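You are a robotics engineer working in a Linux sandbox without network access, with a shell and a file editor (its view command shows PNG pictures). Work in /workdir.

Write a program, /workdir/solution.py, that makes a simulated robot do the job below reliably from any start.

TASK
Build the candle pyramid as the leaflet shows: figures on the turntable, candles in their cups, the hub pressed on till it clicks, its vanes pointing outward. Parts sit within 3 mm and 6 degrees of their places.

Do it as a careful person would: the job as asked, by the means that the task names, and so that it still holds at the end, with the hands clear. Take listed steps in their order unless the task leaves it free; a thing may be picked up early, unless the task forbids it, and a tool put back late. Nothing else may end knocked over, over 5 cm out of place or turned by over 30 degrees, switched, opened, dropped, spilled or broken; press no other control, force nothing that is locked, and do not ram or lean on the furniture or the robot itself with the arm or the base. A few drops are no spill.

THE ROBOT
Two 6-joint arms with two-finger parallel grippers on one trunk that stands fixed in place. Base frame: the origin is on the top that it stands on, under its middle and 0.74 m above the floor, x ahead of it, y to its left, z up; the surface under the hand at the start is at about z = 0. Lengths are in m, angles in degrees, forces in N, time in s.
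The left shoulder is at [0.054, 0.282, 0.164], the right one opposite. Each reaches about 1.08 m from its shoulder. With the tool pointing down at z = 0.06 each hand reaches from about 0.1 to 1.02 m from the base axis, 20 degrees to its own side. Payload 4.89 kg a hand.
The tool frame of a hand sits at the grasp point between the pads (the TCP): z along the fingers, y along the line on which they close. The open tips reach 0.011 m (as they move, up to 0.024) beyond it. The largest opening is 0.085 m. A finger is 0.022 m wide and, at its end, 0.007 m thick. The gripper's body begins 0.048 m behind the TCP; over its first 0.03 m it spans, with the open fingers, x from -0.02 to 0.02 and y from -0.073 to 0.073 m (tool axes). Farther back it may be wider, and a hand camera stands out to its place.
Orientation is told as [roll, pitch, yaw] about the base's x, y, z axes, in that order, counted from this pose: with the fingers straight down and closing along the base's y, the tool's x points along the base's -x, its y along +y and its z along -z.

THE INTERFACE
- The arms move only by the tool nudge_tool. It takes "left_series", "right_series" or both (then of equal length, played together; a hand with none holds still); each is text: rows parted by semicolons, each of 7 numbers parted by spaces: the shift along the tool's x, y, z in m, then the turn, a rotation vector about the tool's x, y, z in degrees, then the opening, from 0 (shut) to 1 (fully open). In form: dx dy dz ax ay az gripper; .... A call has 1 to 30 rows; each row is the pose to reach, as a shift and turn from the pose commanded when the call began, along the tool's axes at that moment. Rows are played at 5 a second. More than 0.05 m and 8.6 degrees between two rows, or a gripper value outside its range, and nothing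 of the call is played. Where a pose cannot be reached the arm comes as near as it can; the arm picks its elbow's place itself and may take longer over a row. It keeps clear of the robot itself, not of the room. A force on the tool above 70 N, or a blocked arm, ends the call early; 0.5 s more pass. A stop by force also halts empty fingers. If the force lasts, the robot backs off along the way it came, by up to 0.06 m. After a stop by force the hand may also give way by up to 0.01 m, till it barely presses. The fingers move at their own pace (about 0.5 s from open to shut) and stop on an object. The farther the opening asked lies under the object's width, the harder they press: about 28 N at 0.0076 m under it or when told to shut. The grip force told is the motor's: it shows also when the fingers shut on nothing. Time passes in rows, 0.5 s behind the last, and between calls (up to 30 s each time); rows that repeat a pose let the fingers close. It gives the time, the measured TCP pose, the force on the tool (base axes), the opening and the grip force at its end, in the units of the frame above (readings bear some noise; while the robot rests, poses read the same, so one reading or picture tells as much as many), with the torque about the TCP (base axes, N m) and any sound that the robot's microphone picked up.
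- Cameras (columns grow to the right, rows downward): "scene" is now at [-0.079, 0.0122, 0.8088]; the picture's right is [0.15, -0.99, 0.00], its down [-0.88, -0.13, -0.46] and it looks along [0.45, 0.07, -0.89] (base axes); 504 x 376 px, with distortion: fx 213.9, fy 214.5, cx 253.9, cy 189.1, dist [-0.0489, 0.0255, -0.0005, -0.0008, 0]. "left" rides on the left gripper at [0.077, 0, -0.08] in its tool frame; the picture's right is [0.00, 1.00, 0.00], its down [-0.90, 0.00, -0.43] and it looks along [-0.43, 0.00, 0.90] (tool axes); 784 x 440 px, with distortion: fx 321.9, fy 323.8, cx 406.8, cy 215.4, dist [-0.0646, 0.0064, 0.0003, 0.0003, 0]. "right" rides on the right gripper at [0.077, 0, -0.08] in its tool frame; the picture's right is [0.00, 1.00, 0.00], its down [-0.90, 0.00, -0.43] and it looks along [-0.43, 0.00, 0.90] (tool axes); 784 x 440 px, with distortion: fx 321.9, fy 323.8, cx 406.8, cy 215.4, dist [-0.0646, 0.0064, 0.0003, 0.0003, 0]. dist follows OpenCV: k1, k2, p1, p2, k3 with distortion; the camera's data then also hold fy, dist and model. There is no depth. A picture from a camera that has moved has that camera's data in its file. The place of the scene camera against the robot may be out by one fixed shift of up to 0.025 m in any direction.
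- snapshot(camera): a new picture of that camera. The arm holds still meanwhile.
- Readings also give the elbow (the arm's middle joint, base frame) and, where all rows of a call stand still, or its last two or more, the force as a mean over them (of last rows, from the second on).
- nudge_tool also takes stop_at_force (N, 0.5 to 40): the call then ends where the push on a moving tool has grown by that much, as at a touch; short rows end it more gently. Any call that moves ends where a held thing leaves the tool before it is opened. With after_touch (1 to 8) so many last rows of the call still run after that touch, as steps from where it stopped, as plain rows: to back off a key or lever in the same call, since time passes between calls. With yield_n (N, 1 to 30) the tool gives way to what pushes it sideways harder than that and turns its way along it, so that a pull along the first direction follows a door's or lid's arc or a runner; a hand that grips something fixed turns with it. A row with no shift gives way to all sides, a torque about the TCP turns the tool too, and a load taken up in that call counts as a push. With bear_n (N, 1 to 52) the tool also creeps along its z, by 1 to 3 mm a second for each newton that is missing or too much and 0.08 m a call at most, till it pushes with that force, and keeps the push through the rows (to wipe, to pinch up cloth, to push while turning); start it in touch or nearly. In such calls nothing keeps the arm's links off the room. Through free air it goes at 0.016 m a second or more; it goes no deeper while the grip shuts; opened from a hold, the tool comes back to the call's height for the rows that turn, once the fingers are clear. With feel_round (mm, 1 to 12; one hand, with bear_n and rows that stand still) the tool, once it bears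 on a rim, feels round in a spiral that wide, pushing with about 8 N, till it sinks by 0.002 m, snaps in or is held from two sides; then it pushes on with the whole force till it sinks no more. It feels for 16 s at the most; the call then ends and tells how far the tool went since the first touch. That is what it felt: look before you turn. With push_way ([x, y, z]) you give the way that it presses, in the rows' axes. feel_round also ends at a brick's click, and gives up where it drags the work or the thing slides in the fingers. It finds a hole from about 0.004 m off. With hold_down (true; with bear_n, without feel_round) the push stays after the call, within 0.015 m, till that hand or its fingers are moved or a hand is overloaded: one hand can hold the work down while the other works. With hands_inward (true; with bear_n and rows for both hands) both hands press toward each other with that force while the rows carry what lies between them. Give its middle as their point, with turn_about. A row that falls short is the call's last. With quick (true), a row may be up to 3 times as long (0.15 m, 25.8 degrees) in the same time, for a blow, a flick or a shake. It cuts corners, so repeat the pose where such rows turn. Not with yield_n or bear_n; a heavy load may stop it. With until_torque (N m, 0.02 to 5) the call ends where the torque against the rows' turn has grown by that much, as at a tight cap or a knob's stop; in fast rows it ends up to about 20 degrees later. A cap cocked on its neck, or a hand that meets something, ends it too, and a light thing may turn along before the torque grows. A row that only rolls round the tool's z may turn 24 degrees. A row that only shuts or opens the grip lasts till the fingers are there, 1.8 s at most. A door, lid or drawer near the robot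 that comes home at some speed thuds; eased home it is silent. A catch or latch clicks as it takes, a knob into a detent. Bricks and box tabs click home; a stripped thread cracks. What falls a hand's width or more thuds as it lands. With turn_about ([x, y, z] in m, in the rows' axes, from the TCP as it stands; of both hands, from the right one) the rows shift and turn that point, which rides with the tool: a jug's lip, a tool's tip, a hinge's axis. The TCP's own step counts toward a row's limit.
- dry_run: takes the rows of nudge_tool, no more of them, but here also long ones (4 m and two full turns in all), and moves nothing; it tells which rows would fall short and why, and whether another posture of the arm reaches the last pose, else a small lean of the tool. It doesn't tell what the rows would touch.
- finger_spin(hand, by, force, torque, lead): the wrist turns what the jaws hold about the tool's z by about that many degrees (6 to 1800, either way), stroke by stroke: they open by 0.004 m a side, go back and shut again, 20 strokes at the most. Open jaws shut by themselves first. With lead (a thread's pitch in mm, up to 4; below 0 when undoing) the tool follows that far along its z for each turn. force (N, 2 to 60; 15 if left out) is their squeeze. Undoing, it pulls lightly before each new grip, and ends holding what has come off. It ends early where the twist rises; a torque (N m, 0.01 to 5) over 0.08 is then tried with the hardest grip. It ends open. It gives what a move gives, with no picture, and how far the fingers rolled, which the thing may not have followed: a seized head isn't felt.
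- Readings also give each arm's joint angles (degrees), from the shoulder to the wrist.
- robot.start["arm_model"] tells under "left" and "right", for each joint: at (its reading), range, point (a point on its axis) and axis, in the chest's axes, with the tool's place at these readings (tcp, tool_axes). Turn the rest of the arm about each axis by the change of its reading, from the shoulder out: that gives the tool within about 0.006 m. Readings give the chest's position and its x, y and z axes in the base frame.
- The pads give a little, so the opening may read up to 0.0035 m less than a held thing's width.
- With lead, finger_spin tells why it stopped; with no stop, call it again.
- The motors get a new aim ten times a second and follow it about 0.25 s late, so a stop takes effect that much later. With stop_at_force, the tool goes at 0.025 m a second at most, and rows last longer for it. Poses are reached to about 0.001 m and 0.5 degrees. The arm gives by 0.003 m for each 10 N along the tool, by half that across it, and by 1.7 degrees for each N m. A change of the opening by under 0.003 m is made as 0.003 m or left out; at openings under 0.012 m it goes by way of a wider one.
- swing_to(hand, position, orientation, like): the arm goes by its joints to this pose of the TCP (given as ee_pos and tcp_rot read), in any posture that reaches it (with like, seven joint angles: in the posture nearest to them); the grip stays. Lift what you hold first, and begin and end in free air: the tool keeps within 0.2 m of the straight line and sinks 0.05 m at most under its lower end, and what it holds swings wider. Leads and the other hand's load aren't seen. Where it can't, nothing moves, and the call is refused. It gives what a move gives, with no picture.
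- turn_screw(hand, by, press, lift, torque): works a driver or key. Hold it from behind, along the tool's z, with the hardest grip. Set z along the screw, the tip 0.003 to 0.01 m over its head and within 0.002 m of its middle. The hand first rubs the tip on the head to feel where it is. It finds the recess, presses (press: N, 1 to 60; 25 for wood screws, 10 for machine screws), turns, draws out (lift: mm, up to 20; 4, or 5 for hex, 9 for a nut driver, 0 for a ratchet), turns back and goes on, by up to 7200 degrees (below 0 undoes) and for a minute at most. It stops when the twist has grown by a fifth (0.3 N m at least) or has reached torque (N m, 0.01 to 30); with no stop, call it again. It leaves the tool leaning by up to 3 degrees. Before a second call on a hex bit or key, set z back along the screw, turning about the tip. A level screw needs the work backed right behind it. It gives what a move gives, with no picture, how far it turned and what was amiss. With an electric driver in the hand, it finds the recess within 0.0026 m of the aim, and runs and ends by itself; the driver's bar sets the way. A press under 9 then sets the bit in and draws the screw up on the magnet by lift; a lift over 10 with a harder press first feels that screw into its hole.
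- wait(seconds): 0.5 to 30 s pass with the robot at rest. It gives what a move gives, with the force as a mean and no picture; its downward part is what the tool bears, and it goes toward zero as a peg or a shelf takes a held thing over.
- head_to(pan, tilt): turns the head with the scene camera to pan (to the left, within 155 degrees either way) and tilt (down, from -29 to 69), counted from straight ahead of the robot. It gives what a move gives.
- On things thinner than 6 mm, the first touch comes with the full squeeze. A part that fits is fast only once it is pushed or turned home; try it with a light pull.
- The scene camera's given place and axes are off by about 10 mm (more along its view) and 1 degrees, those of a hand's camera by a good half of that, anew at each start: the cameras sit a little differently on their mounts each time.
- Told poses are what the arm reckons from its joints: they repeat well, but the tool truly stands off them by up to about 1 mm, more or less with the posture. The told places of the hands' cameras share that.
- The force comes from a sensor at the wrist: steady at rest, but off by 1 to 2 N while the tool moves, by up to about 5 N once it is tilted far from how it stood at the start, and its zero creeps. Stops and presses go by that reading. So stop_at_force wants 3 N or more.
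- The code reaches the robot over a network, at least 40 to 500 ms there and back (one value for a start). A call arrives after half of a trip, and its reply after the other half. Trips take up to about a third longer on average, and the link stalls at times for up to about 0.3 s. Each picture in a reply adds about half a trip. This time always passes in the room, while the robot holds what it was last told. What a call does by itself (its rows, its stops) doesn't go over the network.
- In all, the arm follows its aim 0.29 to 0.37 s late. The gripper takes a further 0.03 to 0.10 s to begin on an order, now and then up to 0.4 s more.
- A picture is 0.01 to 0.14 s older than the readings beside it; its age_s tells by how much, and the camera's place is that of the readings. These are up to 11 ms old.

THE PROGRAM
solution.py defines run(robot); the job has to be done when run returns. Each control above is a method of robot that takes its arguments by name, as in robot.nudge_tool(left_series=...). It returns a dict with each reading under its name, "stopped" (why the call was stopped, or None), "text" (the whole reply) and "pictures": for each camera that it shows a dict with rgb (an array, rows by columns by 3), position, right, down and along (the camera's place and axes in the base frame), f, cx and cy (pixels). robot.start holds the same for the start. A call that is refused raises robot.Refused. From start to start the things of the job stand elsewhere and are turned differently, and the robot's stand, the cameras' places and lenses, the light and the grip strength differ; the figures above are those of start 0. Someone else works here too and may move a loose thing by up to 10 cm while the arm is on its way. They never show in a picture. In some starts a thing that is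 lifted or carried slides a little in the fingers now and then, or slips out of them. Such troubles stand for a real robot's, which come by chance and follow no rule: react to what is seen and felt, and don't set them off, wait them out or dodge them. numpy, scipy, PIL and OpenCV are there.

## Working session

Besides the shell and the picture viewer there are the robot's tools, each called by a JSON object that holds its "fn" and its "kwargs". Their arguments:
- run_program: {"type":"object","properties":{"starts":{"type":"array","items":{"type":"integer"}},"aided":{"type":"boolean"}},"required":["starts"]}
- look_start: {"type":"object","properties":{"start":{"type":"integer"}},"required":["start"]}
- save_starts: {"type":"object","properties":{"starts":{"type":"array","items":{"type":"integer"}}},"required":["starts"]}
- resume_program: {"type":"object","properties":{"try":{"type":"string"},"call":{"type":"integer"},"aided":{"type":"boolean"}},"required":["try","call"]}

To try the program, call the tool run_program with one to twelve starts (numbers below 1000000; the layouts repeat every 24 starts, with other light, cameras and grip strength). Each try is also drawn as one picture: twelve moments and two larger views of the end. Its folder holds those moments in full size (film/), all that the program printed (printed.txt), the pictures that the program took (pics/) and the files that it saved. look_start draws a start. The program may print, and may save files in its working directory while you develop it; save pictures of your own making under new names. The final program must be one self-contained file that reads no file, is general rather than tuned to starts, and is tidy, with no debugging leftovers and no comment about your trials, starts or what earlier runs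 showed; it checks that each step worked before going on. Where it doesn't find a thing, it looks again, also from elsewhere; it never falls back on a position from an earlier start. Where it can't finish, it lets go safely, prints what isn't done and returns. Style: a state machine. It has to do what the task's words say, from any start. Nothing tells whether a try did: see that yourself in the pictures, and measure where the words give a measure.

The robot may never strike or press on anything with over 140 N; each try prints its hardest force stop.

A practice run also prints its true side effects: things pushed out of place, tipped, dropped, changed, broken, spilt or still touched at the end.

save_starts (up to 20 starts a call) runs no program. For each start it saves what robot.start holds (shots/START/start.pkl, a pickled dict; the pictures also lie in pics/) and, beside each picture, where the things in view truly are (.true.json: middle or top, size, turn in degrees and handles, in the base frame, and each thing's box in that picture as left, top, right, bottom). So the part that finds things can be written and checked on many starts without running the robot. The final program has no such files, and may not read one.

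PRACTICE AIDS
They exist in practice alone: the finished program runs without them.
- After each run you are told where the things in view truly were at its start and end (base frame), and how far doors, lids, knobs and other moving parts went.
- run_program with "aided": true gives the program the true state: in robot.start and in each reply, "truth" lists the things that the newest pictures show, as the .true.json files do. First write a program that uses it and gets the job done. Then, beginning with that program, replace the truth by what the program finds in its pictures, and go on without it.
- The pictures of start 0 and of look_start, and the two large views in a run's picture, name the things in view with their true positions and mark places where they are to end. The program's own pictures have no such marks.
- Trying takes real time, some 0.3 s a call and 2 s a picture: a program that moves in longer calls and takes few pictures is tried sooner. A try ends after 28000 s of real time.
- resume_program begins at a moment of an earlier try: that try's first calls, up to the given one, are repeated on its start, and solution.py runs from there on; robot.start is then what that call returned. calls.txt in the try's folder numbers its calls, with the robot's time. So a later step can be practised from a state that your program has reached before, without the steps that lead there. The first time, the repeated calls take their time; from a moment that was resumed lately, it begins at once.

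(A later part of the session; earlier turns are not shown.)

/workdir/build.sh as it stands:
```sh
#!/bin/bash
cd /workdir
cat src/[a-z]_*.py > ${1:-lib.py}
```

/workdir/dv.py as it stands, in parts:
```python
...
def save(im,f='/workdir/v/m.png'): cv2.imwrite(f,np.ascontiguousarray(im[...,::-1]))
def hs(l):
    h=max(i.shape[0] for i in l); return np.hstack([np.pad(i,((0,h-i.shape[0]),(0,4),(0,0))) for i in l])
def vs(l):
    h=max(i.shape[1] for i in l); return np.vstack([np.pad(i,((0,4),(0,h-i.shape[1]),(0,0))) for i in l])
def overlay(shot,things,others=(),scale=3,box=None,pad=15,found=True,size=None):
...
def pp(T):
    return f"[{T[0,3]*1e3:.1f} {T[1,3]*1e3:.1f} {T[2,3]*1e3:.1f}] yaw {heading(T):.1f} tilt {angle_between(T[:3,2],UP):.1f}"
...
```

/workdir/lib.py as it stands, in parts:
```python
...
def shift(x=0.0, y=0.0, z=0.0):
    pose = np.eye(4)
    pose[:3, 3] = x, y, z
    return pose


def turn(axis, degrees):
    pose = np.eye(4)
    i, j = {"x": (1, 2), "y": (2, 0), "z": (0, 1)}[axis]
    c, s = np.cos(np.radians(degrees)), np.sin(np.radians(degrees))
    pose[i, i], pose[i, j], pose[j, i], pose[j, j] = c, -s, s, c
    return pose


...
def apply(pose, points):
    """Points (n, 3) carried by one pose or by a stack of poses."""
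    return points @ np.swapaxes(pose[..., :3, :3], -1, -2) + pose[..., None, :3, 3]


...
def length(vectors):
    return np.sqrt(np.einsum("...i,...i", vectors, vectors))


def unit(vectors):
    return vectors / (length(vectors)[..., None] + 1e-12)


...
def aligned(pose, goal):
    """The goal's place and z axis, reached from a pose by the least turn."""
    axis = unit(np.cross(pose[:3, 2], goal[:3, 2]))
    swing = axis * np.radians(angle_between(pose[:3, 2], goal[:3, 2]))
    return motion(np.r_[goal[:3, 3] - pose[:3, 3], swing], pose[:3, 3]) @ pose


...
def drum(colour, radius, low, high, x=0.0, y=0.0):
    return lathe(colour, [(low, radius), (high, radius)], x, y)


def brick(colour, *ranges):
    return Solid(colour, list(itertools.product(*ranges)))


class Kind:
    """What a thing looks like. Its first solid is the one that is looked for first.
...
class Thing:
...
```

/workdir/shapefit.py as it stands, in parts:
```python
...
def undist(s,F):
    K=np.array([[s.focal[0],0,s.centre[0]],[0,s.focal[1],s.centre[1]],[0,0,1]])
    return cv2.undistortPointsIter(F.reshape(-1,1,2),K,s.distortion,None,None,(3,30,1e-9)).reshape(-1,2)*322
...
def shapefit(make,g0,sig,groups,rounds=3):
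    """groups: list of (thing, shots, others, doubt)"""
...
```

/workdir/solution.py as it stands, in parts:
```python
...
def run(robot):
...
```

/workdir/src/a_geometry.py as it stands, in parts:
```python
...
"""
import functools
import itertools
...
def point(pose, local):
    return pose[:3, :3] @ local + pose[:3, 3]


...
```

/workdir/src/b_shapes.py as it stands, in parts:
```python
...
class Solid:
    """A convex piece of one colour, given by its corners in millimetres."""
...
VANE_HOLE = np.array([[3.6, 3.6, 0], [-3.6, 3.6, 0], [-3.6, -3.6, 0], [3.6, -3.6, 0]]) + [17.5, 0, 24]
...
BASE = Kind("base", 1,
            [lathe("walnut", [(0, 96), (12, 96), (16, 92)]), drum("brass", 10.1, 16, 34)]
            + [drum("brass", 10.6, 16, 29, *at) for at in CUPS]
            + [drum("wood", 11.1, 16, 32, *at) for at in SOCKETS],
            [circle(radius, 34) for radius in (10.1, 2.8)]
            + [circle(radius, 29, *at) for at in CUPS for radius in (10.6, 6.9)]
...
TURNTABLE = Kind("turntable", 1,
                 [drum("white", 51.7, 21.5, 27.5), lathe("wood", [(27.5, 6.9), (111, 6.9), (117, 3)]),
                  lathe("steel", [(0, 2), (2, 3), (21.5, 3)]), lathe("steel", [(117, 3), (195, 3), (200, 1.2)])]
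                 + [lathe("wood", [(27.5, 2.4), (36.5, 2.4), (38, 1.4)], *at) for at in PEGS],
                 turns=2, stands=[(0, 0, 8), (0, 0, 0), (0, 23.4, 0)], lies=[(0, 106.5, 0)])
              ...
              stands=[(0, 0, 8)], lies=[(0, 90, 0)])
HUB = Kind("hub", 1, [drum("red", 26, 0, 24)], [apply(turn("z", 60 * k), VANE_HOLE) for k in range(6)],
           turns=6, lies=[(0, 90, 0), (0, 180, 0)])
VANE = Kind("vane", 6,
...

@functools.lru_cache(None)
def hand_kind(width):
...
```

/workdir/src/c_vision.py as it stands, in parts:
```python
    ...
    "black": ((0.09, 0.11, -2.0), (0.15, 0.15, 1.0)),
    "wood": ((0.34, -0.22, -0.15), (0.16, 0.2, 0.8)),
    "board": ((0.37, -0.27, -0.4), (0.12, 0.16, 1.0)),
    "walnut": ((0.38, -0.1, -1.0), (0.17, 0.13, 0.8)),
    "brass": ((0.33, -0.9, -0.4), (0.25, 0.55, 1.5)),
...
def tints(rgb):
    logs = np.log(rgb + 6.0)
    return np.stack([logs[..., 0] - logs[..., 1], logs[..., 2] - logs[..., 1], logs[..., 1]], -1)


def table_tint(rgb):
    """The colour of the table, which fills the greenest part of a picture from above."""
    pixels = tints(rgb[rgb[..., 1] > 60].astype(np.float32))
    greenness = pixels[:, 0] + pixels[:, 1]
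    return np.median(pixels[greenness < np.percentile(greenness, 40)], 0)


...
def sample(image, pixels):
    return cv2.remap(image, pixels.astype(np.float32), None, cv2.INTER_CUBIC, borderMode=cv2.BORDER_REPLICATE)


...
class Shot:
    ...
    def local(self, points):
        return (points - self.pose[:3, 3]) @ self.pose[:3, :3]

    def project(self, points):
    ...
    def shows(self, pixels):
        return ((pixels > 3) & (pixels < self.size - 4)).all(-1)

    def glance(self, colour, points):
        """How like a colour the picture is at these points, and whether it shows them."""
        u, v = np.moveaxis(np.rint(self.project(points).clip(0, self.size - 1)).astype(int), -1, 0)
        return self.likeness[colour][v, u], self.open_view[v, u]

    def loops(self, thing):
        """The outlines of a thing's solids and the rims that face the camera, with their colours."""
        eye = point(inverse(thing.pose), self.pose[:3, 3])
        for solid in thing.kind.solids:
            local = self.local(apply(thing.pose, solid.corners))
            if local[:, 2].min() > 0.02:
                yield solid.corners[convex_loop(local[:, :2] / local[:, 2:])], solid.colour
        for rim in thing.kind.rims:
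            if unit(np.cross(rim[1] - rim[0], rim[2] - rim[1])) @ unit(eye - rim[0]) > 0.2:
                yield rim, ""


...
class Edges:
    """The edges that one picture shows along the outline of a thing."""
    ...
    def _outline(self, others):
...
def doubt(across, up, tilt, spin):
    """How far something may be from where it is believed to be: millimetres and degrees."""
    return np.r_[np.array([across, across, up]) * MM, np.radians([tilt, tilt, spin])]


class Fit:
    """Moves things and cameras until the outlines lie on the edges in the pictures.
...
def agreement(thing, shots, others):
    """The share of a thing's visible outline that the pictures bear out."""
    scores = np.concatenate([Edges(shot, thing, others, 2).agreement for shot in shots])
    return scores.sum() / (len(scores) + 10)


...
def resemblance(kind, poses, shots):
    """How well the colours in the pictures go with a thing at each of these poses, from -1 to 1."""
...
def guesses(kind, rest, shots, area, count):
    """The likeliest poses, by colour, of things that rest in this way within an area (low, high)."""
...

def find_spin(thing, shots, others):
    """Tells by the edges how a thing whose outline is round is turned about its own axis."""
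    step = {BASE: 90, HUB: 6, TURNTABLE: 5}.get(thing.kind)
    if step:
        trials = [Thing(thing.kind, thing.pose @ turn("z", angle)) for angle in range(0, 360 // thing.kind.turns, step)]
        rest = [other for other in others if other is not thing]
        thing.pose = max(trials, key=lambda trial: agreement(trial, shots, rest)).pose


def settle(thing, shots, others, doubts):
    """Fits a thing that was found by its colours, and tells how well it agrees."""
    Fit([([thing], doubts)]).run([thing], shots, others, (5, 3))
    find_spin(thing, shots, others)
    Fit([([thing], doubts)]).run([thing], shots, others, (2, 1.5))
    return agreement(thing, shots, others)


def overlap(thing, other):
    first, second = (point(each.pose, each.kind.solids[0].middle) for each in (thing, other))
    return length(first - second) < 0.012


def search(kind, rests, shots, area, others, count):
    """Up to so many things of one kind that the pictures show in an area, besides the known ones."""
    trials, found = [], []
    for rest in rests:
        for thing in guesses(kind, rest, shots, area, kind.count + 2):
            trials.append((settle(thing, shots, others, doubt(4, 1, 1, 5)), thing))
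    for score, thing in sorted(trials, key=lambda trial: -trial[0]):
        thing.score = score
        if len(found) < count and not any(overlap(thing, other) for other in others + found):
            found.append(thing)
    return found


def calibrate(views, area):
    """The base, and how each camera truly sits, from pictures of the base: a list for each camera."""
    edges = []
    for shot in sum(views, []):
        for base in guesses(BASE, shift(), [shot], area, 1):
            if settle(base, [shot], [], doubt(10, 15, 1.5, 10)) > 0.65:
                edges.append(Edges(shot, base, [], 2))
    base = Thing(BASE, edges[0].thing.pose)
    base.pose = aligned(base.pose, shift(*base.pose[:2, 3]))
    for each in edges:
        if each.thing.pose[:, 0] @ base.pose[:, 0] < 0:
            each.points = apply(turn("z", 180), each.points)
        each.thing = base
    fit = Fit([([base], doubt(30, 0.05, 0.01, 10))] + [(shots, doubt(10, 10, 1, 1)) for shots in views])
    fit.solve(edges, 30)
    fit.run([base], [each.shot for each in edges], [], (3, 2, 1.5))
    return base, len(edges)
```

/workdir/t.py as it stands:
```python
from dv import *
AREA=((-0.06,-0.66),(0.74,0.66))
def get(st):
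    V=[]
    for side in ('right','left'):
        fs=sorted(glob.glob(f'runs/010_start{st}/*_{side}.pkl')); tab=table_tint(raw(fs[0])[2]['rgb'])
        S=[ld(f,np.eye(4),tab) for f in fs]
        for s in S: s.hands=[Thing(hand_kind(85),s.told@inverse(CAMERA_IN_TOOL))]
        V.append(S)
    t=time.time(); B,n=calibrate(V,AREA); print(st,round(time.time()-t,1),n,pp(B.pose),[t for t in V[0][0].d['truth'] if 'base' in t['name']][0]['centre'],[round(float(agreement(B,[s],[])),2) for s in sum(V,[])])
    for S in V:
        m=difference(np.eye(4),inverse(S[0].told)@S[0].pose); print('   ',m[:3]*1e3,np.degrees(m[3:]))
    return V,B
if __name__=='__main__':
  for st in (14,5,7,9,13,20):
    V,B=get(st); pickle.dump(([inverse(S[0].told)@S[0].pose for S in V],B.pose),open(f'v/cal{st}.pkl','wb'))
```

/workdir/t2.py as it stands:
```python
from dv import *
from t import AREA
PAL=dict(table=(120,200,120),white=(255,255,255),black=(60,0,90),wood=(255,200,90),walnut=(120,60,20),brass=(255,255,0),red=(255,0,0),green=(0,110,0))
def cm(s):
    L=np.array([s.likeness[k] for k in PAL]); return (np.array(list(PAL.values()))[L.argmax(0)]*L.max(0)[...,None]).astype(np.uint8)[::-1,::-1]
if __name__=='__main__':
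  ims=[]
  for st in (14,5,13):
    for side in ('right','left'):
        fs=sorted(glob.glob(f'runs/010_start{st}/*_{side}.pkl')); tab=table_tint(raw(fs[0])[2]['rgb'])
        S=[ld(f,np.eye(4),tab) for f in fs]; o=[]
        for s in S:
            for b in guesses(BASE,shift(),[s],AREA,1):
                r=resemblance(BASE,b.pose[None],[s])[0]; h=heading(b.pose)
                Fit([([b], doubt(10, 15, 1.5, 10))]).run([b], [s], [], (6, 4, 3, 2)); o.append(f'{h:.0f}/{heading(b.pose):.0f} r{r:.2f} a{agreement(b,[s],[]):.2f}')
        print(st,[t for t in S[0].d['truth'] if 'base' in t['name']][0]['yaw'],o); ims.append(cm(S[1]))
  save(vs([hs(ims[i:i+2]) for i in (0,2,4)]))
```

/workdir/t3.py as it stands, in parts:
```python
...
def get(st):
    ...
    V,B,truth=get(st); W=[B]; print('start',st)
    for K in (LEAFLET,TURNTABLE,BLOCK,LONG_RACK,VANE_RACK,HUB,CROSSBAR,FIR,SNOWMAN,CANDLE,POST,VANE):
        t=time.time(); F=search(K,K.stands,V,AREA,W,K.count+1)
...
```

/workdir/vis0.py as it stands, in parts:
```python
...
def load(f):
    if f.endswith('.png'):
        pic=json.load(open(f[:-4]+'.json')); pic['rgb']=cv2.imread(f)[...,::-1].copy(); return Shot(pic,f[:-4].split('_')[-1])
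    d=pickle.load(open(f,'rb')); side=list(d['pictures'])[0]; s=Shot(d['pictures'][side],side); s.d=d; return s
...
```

View /workdir/v/m.png

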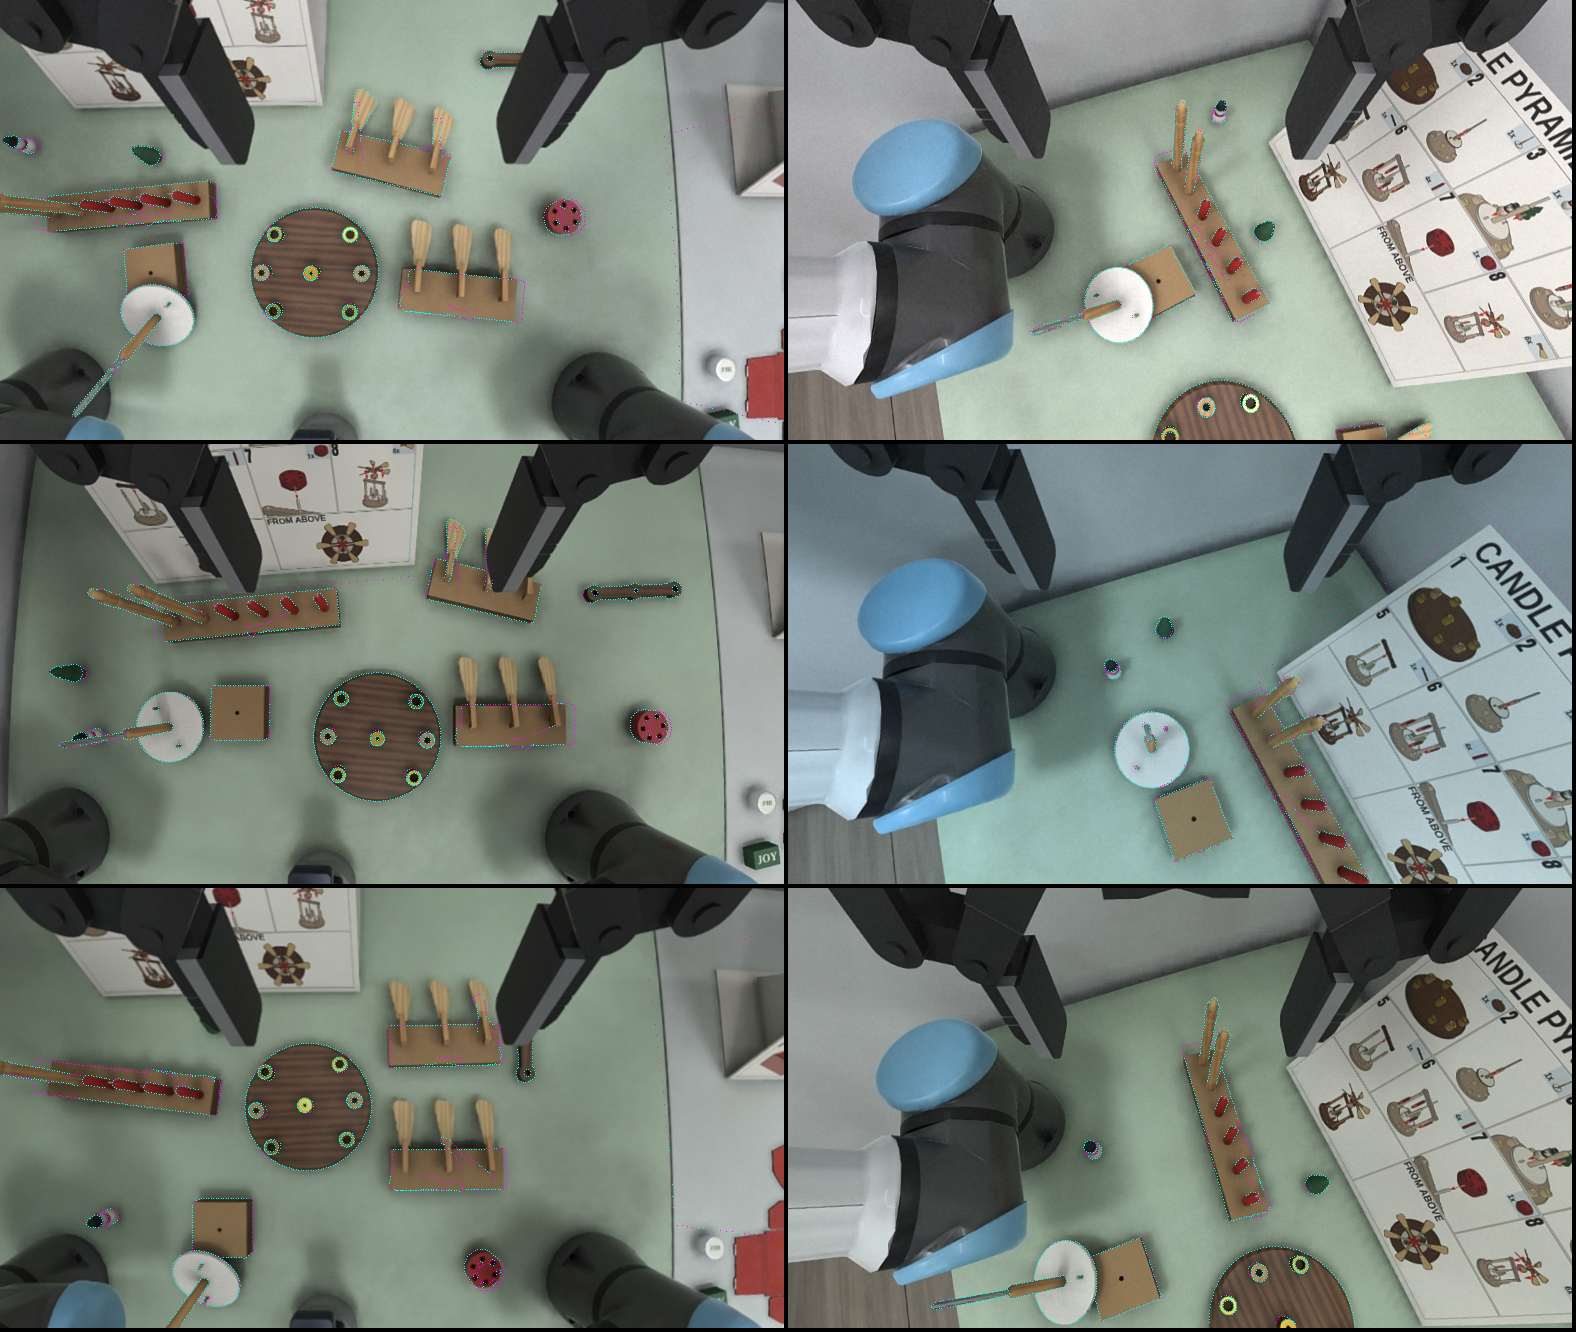

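```bash
cd /workdir && cat > t4.py <<'E'
from shapefit import *
from t3 import get
KN={k.name:k for k in vars(lib).values() if isinstance(k,Kind)}
D={st:get(st) for st in (14,5,13)}
W={st:[Thing(KN[n],p) for n,p in pickle.load(open(f'v/w{st}.pkl','rb')) if n not in('vane','leaflet')] for st in D}
def groups(K):
    G=[]
    for st in D:
        for T in W[st]:
            if T.kind is K:
                T.pose=aligned(T.pose,shift(*T.pose[:2,3])); d=doubt(5,0.01,0.01,5); Fit([([T],d)]).run([T],D[st][0],W[st]); G.append((T,D[st][0],W[st],d))
    return G
def make(g): return Kind('b',1,[brick('board',(-g[0],g[0]),(-g[1],g[1]),(0,g[2]))])
for K,g in ((BLOCK,[40,40,28]),(LONG_RACK,[138,25,24]),(VANE_RACK,[82,30,18])):
    G=groups(K); shapefit(make,g,5,G,4); print([round(float(agreement(T,S,O)),2) for T,S,O,_ in G])
def make(g):
    r,h,c,w=g
    return Kind("hub", 1, [drum("red", r, 0, h)], [apply(turn("z", 60 * k), np.array([[c+w,w,h],[c-w,w,h],[c-w,-w,h],[c+w,-w,h]])) for k in range(6)], turns=6)
G=groups(HUB); shapefit(make,[26.2,20,17.5,3.5],3,G,4); print([round(float(agreement(T,S,O)),2) for T,S,O,_ in G])
def ray(s,u,v):
    n=undist(s,np.array([[783.-u,439.-v]]))[0]/322; return s.pose[:3,3],s.pose[:3,:3]@np.r_[n,1]
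def plane(s,u,v,n=UP,p=np.zeros(3)):
    o,d=ray(s,u,v); return o+d*((p-o)@n)/(d@n)
V=D[14][0]; print(plane(V[1],73,108),plane(V[1],322,105),plane(V[8],482,137),plane(V[8],604,386))
V=D[5][0]; a=plane(V[8],490,227); b=plane(V[2],618,357); print(a,b,length(a-b)); print(plane(V[8],701,81,unit(a-b),a))
import json
print([t for t in (lambda j:j if isinstance(j,list) else j['things'])(json.load(open(glob.glob('shots/5/pics/*scene.true.json')[0]))) if 'leaf' in t['name']])
E
python t4.py
```

```text
0.153 [40.08, 39.94, 26.02]
[0.61, 0.73, 0.55]
0.175 [139.43, 26.22, 24.2]
[0.53, 0.52, 0.43]
0.189 [83.05, 29.81, 20.49]
[0.62, 0.57, 0.55, 0.53, 0.58, 0.61]
0.254 [25.51, 24.1, 17.45, 3.52]
[0.78, 0.52, 0.46]
[0.5304 0.4356 0.    ] [0.522  0.0071 0.    ] [ 0.5412  0.4367 -0.    ] [ 0.5217  0.0051 -0.    ]
[0.4718 0.2769 0.    ] [ 0.497  -0.1433 -0.    ] 0.4208908694851207
[0.6183 0.2857 0.2635]
[]
```

```bash
cd /workdir && cat > t5.py <<'E'
from shapefit import *
from t3 import get
KN={k.name:k for k in vars(lib).values() if isinstance(k,Kind)}
rows=[]
for st in (14,5,13):
    V,B,_=get(st); W=[Thing(KN[n],p) for n,p in pickle.load(open(f'v/w{st}.pkl','rb'))]
    T=[w for w in W if w.kind is HUB][0]; T.pose=aligned(T.pose,shift(*T.pose[:2,3])); print(settle(T,V,[],doubt(5,.01,.01,5)),pp(T.pose),[round(float(agreement(T,[s],[])),2) for s in V])
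    rows.append(hs([overlay(s,[T],size=(250,250),pad=6) for s in V if len(Edges(s,T,[],2).points)>20][:6]))
save(vs(rows))
E
python t5.py
```

```text
0.6852392181322912 [342.1 -360.8 0.0] yaw 120.3 tilt 0.0 [0.67, 0.67, 0.0, 0.0, 0.62, 0.0, 0.0, 0.7, 0.0, 0.67, 0.46, 0.59, 0.7]
0.4190160879570015 [233.1 -518.2 0.0] yaw 51.3 tilt 0.0 [0.4, 0.51, 0.0, 0.0, 0.31, 0.0, 0.3, 0.0, 0.0, 0.0, 0.0, 0.0, 0.0]
0.6973494169933898 [92.4 -237.5 -0.0] yaw 127.8 tilt 0.0 [0.41, 0.73, 0.0, 0.73, 0.58, 0.0, 0.73, 0.51, 0.0, 0.62, 0.02, 0.45, 0.0]
```

View /workdir/v/m.png

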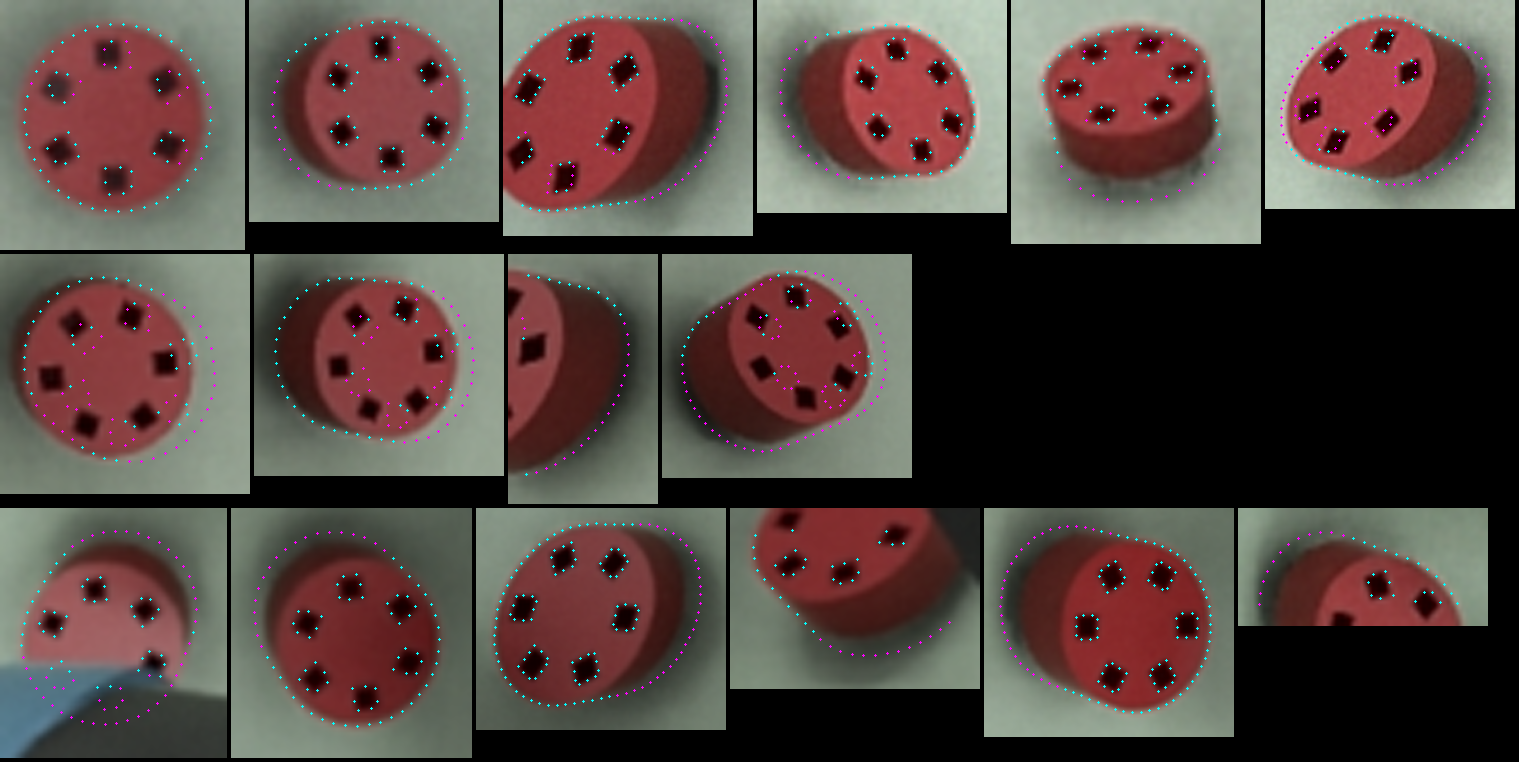

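```bash
cd /workdir && python - <<'E'
s=open('src/b_shapes.py').read()
s=s.replace('''[drum("red", 26, 0, 24)], [apply(turn("z", 60 * k), VANE_HOLE) for k in range(6)],
           turns=6''','''[drum("red", 25.5, 8, 24), drum("red", 8, 0, 8)],
           [apply(turn("z", 60 * k), VANE_HOLE) for k in range(6)], turns=6''')
a=s.index('BLOCK ='); b=s.index('@functools.lru')
s=s[:a]+'''BLOCK = Kind("block", 1, [brick("wood", (-40, 40), (-40, 40), (0, 26))], turns=4)
LONG_RACK = Kind("long rack", 1, [brick("wood", (-139, 139), (-26, 26), (0, 24))], turns=2)
VANE_RACK = Kind("vane rack", 2, [brick("wood", (-83, 83), (-30, 30), (0, 20))], turns=2)
LEAFLET = Kind("leaflet", 1, [Solid("white", [(x, y, z) for x, z in ((0, 0), (4, 0), (150, 262), (147, 264))
                                              for y in (-211, 211)])], turns=1)


'''+s[b:]
open('src/b_shapes.py','w').write(s)
s=open('src/c_vision.py').read()
s=s.replace('''    "wood": ((0.34, -0.22, -0.15), (0.16, 0.2, 0.8)),
    "board": ((0.37, -0.27, -0.4), (0.12, 0.16, 1.0)),
''','''    "wood": ((0.33, -0.26, -0.3), (0.17, 0.2, 1.1)),
''')
s=s.replace('''    def loops(self''','''    def without(self, things):
        """The same picture with the colours of known things toned down."""
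        result = copy.copy(self)
        result.likeness = {colour: like.copy() for colour, like in self.likeness.items()}
        for thing in things:
            for loop, colour in self.loops(thing):
                if colour:
                    corners = np.rint(self.project(apply(thing.pose, loop)).clip(-5000, 5000)).astype(np.int32)
                    cv2.fillPoly(result.likeness[colour], [corners], 0.35)
        return result

    def loops(self''')
a=s.index('def find_spin'); b=s.index('def calibrate')
s=s[:a]+'''def find_spin(thing, shots, others):
    """Tells by the edges how a thing whose outline is round is turned about its own axis."""
    step = {BASE: 90, HUB: 6, TURNTABLE: 5}.get(thing.kind)
    if step:
        near = sorted((shot for shot in shots if shot.shows(shot.project(thing.middle))),
                      key=lambda shot: length(shot.local(thing.middle)))[:3]
        trials = [Thing(thing.kind, thing.pose @ turn("z", angle)) for angle in range(0, 360 // thing.kind.turns, step)]
        rest = [other for other in others if other is not thing]
        thing.pose = max(trials, key=lambda trial: agreement(trial, near, rest)).pose


def settle(thing, shots, others, doubts, reaches=(5, 3, 1.5)):
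    """Fits one thing to the pictures, and tells how well it agrees with them."""
    Fit([([thing], doubts)]).run([thing], shots, others, reaches)
    return agreement(thing, shots, others)


def overlap(thing, other):
    first, second = (point(each.pose, each.kind.solids[0].middle) for each in (thing, other))
    return length(first - second) < (0.06 if thing.kind is VANE_RACK else 0.012)


def search(kind, rests, shots, area, others, count):
    """Up to so many things of one kind that the pictures show in an area, besides the known ones."""
    fresh = [shot.without(others) for shot in shots]
    things = [thing for rest in rests for thing in guesses(kind, rest, fresh, area, kind.count + 2)]
    scores = [settle(thing, shots, others, doubt(4, 0.2, 0.2, 5)) for thing in things]
    found = []
    for score, thing in sorted(zip(scores, things), key=lambda pair: -pair[0]):
        thing.score = score
        if len(found) < count and not any(overlap(thing, other) for other in others + found):
            find_spin(thing, shots, others)
            settle(thing, shots, others, doubt(4, 0.2, 0.2, 5), (2, 1.5))
            found.append(thing)
    return found


'''+s[b:]
s=s.replace('''            if settle(base, [shot], [], doubt(10, 15, 1.5, 10)) > 0.65:
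''','''            settle(base, [shot], [], doubt(10, 15, 1.5, 10))
            find_spin(base, [shot], [])
            if settle(base, [shot], [], doubt(10, 15, 1.5, 10)) > 0.65:
''')
open('src/c_vision.py','w').write(s)
s=open('src/a_geometry.py').read().replace('import functools','import copy\nimport functools');open('src/a_geometry.py','w').write(s)
E
./build.sh; sed -i 's/(LEAFLET,TURNTABLE,BLOCK,LONG_RACK,VANE_RACK,HUB,CROSSBAR,FIR,SNOWMAN,CANDLE,POST,VANE)/(LEAFLET,TURNTABLE,HUB,CANDLE,LONG_RACK,VANE_RACK,BLOCK,CROSSBAR,FIR,SNOWMAN,POST,VANE)/' t3.py; sed -i 's/^AREA=.*/AREA=((-0.06,-0.58),(0.72,0.56))/' t.py; (python t3.py 7 9 20 > v/o1.txt &  sleep 2; python t3.py 14 5 13; wait; cat v/o1.txt)
```

```text
start 14
  leaflet 3.1s 0.37 [526.7 209.6 0.1] yaw 1.6 tilt 0.1 | 0.12 [621.0 -118.8 -0.0] yaw 33.4 tilt 0.1
start 7
  leaflet 3.3s 0.53 [486.5 228.3 0.0] yaw -6.2 tilt 0.3 | 0.16 [462.3 548.9 0.0] yaw 9.9 tilt 0.0
  turntable 3.6s 0.51 e1.1 | 0.16 e881.4
  hub 0.3s 0.94 [137.8 -224.3 0.5] yaw 14.7 tilt 0.1
  candle 0.5s 0.67 e1.0 | 0.67 e0.7 | 0.66 e0.8 | 0.65 e0.7
  long rack 0.9s 0.64 [422.0 328.1 -0.2] yaw 91.7 tilt 0.3 | 0.40 [496.1 -174.3 -0.4] yaw 89.2 tilt 0.6
  vane rack 0.7s 0.79 [494.8 -121.6 -0.4] yaw 89.5 tilt 0.4 | 0.68 [245.6 -202.4 -0.5] yaw 89.4 tilt 0.5 | 0.14 [290.5 -148.1 0.0] yaw 175.7 tilt 0.1
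  block 0.5s 0.89 [243.8 262.5 -0.1] yaw -0.3 tilt 0.1 | 0.22 [343.0 -11.9 -0.0] yaw 6.4 tilt 0.0
  crossbar 2.2s 0.72 e1.6 | 0.39 e19.6
  fir 0.2s 0.87 e1.3
  snowman 0.3s 0.58 e1.4
  post 0.8s 0.78 e0.7 | 0.51 e38.5
  vane 1.9s 0.89 e1.2 | 0.88 e1.4 | 0.88 e1.9 | 0.86 e1.3 | 0.86 e1.1 | 0.82 e63.0 | 0.36 e6.8
start 9
  leaflet 2.4s 0.45 [514.1 30.9 0.3] yaw 0.6 tilt 0.3 | 0.13 [620.3 -287.1 -0.0] yaw 33.5 tilt 0.1
  turntable 1.8s 0.81 e0.8 | 0.26 e8.2
  hub 0.3s 0.81 [210.4 -426.3 0.1] yaw 43.4 tilt 0.1
  candle 0.5s 0.65 e1.6 | 0.64 e1.6 | 0.62 e1.8 | 0.61 e1.7
  long rack 0.8s 0.58 [399.4 233.8 0.5] yaw 89.6 tilt 0.5 | 0.36 [237.6 -341.6 -0.4] yaw 90.2 tilt 0.6
  vane rack 0.6s 0.76 [443.9 -298.6 -0.1] yaw 73.2 tilt 0.1 | 0.76 [240.6 -285.3 0.7] yaw 90.3 tilt 1.1 | 0.16 [503.7 -265.6 0.0] yaw 159.4 tilt 0.0
  block 0.4s 0.89 [260.4 124.0 -0.2] yaw -0.0 tilt 0.1 | 0.28 [313.2 -124.9 0.0] yaw 82.2 tilt 0.0
  crossbar 2.5s 0.75 e1.7 | 0.33 e28.1
  fir 0.2s 0.85 e1.5
  snowman 0.3s 0.55 e1.4
  post 0.3s 0.75 e1.5
  vane 1.7s 0.87 e2.6 | 0.85 e2.4 | 0.81 e1.7 | 0.80 e2.6 | 0.79 e2.2 | 0.59 e2.0 | 0.34 e4.2
start 20
  leaflet 2.4s 0.81 [516.6 34.7 0.5] yaw -0.9 tilt 1.0 | 0.13 [631.3 -286.8 0.0] yaw 36.4 tilt 0.0
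  turntable 1.6s 0.89 e0.4 | 0.11 e743.8
  hub 0.2s 0.35 [194.9 -445.8 0.0] yaw 53.7 tilt 0.0
  candle 0.5s 0.69 e1.2 | 0.68 e0.8 | 0.66 e0.6 | 0.66 e1.1
  long rack 0.8s 0.43 [448.2 176.0 0.4] yaw 79.3 tilt 0.2 | 0.34 [414.1 -378.4 0.1] yaw 98.7 tilt 0.3
  vane rack 0.6s 0.82 [402.6 -306.4 0.4] yaw 101.7 tilt 0.6 | 0.79 [190.9 -285.2 0.1] yaw 78.3 tilt 0.3
  block 0.4s 0.93 [260.5 124.6 0.2] yaw 0.0 tilt 0.3 | 0.25 [256.0 -77.6 -0.1] yaw -3.5 tilt 0.0
  crossbar 2.2s 0.83 e1.4 | 0.39 e15.9
  fir 0.2s 0.82 e0.3
  snowman 0.1s 
  post 1.0s 0.82 e1.0 | 0.80 e0.6 | 0.56 e23.1
  vane 1.9s 0.90 e1.0 | 0.90 e1.1 | 0.89 e1.1 | 0.88 e1.1 | 0.84 e1.1 | 0.36 e16.2 | 0.34 e11.7Traceback (most recent call last):
  File "/workdir/t3.py", line 18, in <module>
    t=time.time(); F=search(K,K.stands,V,AREA,W,K.count+1)
                     ~~~~~~^^^^^^^^^^^^^^^^^^^^^^^^^^^^^^^
  File "/workdir/lib.py", line 589, in search
    find_spin(thing, shots, others)
    ~~~~~~~~~^^^^^^^^^^^^^^^^^^^^^^
  File "/workdir/lib.py", line 566, in find_spin
    thing.pose = max(trials, key=lambda trial: agreement(trial, near, rest)).pose
                 ~~~^^^^^^^^^^^^^^^^^^^^^^^^^^^^^^^^^^^^^^^^^^^^^^^^^^^^^^^^
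  File "/workdir/lib.py", line 566, in <lambda>
    thing.pose = max(trials, key=lambda trial: agreement(trial, near, rest)).pose
                                               ~~~~~~~~~^^^^^^^^^^^^^^^^^^^
  File "/workdir/lib.py", line 487, in agreement
    scores = np.concatenate([Edges(shot, thing, others, 2).agreement for shot in shots])
ValueError: need at least one array to concatenate
```

```bash
cd /workdir && sed -i 's/    scores = np.concatenate(\[Edges(shot, thing, others, 2).agreement for shot in shots\])/    scores = [score for shot in shots for score in Edges(shot, thing, others, 2).agreement]/; s/    return scores.sum() \/ (len(scores) + 10)/    return sum(scores) \/ (len(scores) + 10)/' src/c_vision.py && ./build.sh && cat > t5.py <<'E'
from shapefit import *
from t3 import get
from t2 import cm
KN={k.name:k for k in vars(lib).values() if isinstance(k,Kind)}
rows=[]
V,B,tr=get(20); W=[Thing(KN[n],p) for n,p in pickle.load(open(f'v/w20.pkl','rb'))]
T=[w for w in W if w.kind is HUB][0]
rows.append(hs([overlay(s,[T],size=(250,250),pad=6) for s in V if len(Edges(s,T,[],2).points)>20][:6]))
c=[c for n,c in tr if n=='snowman'][0]; print(c); T=Thing(SNOWMAN,shift(c[0],c[1]))
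rows.append(hs([overlay(s,[T],size=(220,220),pad=10) for s in V if len(Edges(s,T,[],2).points)>10][:7]))
print([np.round(s.glance('black',point(T.pose,SNOWMAN.solids[0].middle)),2).tolist() for s in V],resemblance(SNOWMAN,T.pose[None],V))
V,B,tr=get(9); W=[Thing(KN[n],p) for n,p in pickle.load(open(f'v/w9.pkl','rb'))]
rows.append(hs([overlay(V[i],W,W,scale=1,box=[0,0,784,440]) for i in (2,8)]))
save(vs(rows))
E
python t5.py
```

```text
(0.179, 0.108, 0.023)
[[0.6299999952316284, 1.0], [0.6700000166893005, 1.0], [0.6499999761581421, 1.0], [0.7699999809265137, 1.0], [0.6399999856948853, 1.0], [0.800000011920929, 1.0], [0.5799999833106995, 1.0], [0.4099999964237213, 1.0], [0.41999998688697815, 1.0], [0.33000001311302185, 1.0], [0.4000000059604645, 1.0], [0.38999998569488525, 1.0], [0.5, 1.0]] [0.1243]
```

View /workdir/v/m.png

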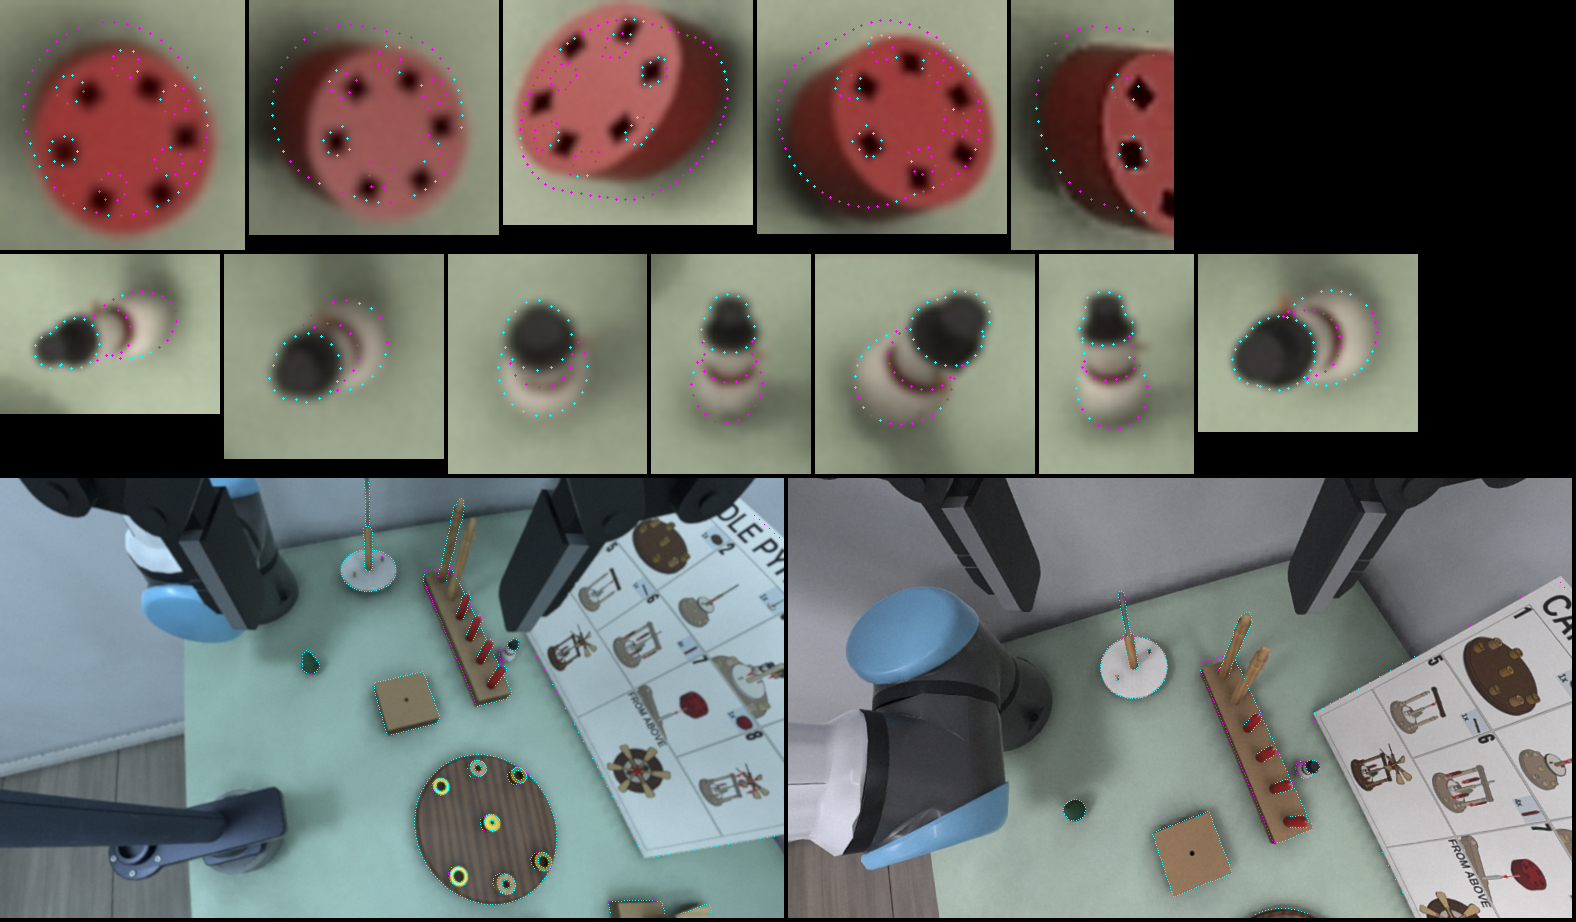

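```bash
cd /workdir && cat > t6.py <<'E'
from dv import *
from t3 import get
KN={k.name:k for k in vars(lib).values() if isinstance(k,Kind)}
D={}
for st in (14,5,13,7,9,20):
    V,B,tr=get(st); W=[Thing(KN[n],p) for n,p in pickle.load(open(f'v/w{st}.pkl','rb'))]
    tabs={s.side:table_tint(s.rgb) for s in V[::-1]}
    for T in W:
        if agreement(T,V,W)<0.5: continue
        for s in V:
            if not hasattr(s,'tt'): s.tt=tints(cv2.GaussianBlur(s.rgb.astype(np.float32),(0,0),.7))-tabs[s.side]
            e=Edges(s,T,W,2); p,n,c=e._outline(W)
            if len(p)==0: continue
            v=sample(s.tt,(s.project(apply(T.pose,p))-2.2*n)[:,None])[:,0]
            for k in set(c)-{''}: D.setdefault((k,T.kind.name),[]).append(v[c==k])
for k in sorted(D):
    v=np.concatenate(D[k]); print(*k,np.percentile(v,[10,50,90],axis=0).T.round(2).tolist())
E
python t6.py
```

```text
black snowman [[0.01, 0.06, 0.1], [0.05, 0.1, 0.14], [-1.73, -1.42, -1.11]]
brass base [[0.22, 0.32, 0.64], [-1.07, -0.69, -0.54], [-1.59, -0.4, 0.17]]
green fir [[-0.33, -0.3, -0.25], [-0.2, -0.17, -0.15], [-1.11, -0.87, -0.66]]
red candle [[0.92, 1.18, 1.29], [-0.08, 0.0, 0.06], [-1.63, -1.37, -1.01]]
red hub [[0.52, 0.75, 1.04], [-0.02, 0.1, 0.13], [-1.65, -1.14, -0.67]]
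red snowman [[0.09, 0.15, 0.35], [0.03, 0.05, 0.08], [-1.08, -0.51, -0.11]]
steel turntable [[0.01, 0.07, 0.1], [-0.02, 0.02, 0.09], [-0.51, -0.33, -0.1]]
walnut base [[0.24, 0.31, 0.35], [-0.19, -0.13, -0.07], [-1.07, -0.85, -0.57]]
walnut crossbar [[0.21, 0.28, 0.32], [-0.21, -0.1, -0.04], [-1.62, -0.85, -0.6]]
white leaflet [[0.05, 0.1, 0.11], [0.03, 0.07, 0.08], [-0.23, 0.13, 0.36]]
white snowman [[0.07, 0.09, 0.16], [0.03, 0.05, 0.07], [-0.79, -0.35, -0.01]]
white turntable [[0.09, 0.1, 0.11], [0.05, 0.08, 0.09], [-0.19, 0.16, 0.35]]
wood base [[0.29, 0.32, 0.39], [-0.29, -0.2, -0.17], [-1.04, -0.2, 0.04]]
wood block [[0.21, 0.27, 0.29], [-0.2, -0.17, -0.15], [-1.08, -0.37, -0.16]]
wood fir [[-0.23, 0.08, 0.25], [-0.27, -0.2, -0.17], [-1.27, -1.03, -0.72]]
wood long rack [[0.21, 0.29, 0.31], [-0.2, -0.17, -0.1], [-0.97, -0.51, -0.28]]
wood post [[0.3, 0.33, 0.36], [-0.3, -0.26, -0.22], [-0.74, -0.5, -0.25]]
wood turntable [[0.19, 0.31, 0.34], [-0.26, -0.21, -0.03], [-0.7, -0.44, -0.2]]
wood vane [[0.22, 0.26, 0.36], [-0.29, -0.18, -0.13], [-0.8, -0.11, 0.09]]
wood vane rack [[0.22, 0.27, 0.3], [-0.23, -0.17, -0.14], [-1.0, -0.44, -0.14]]
```

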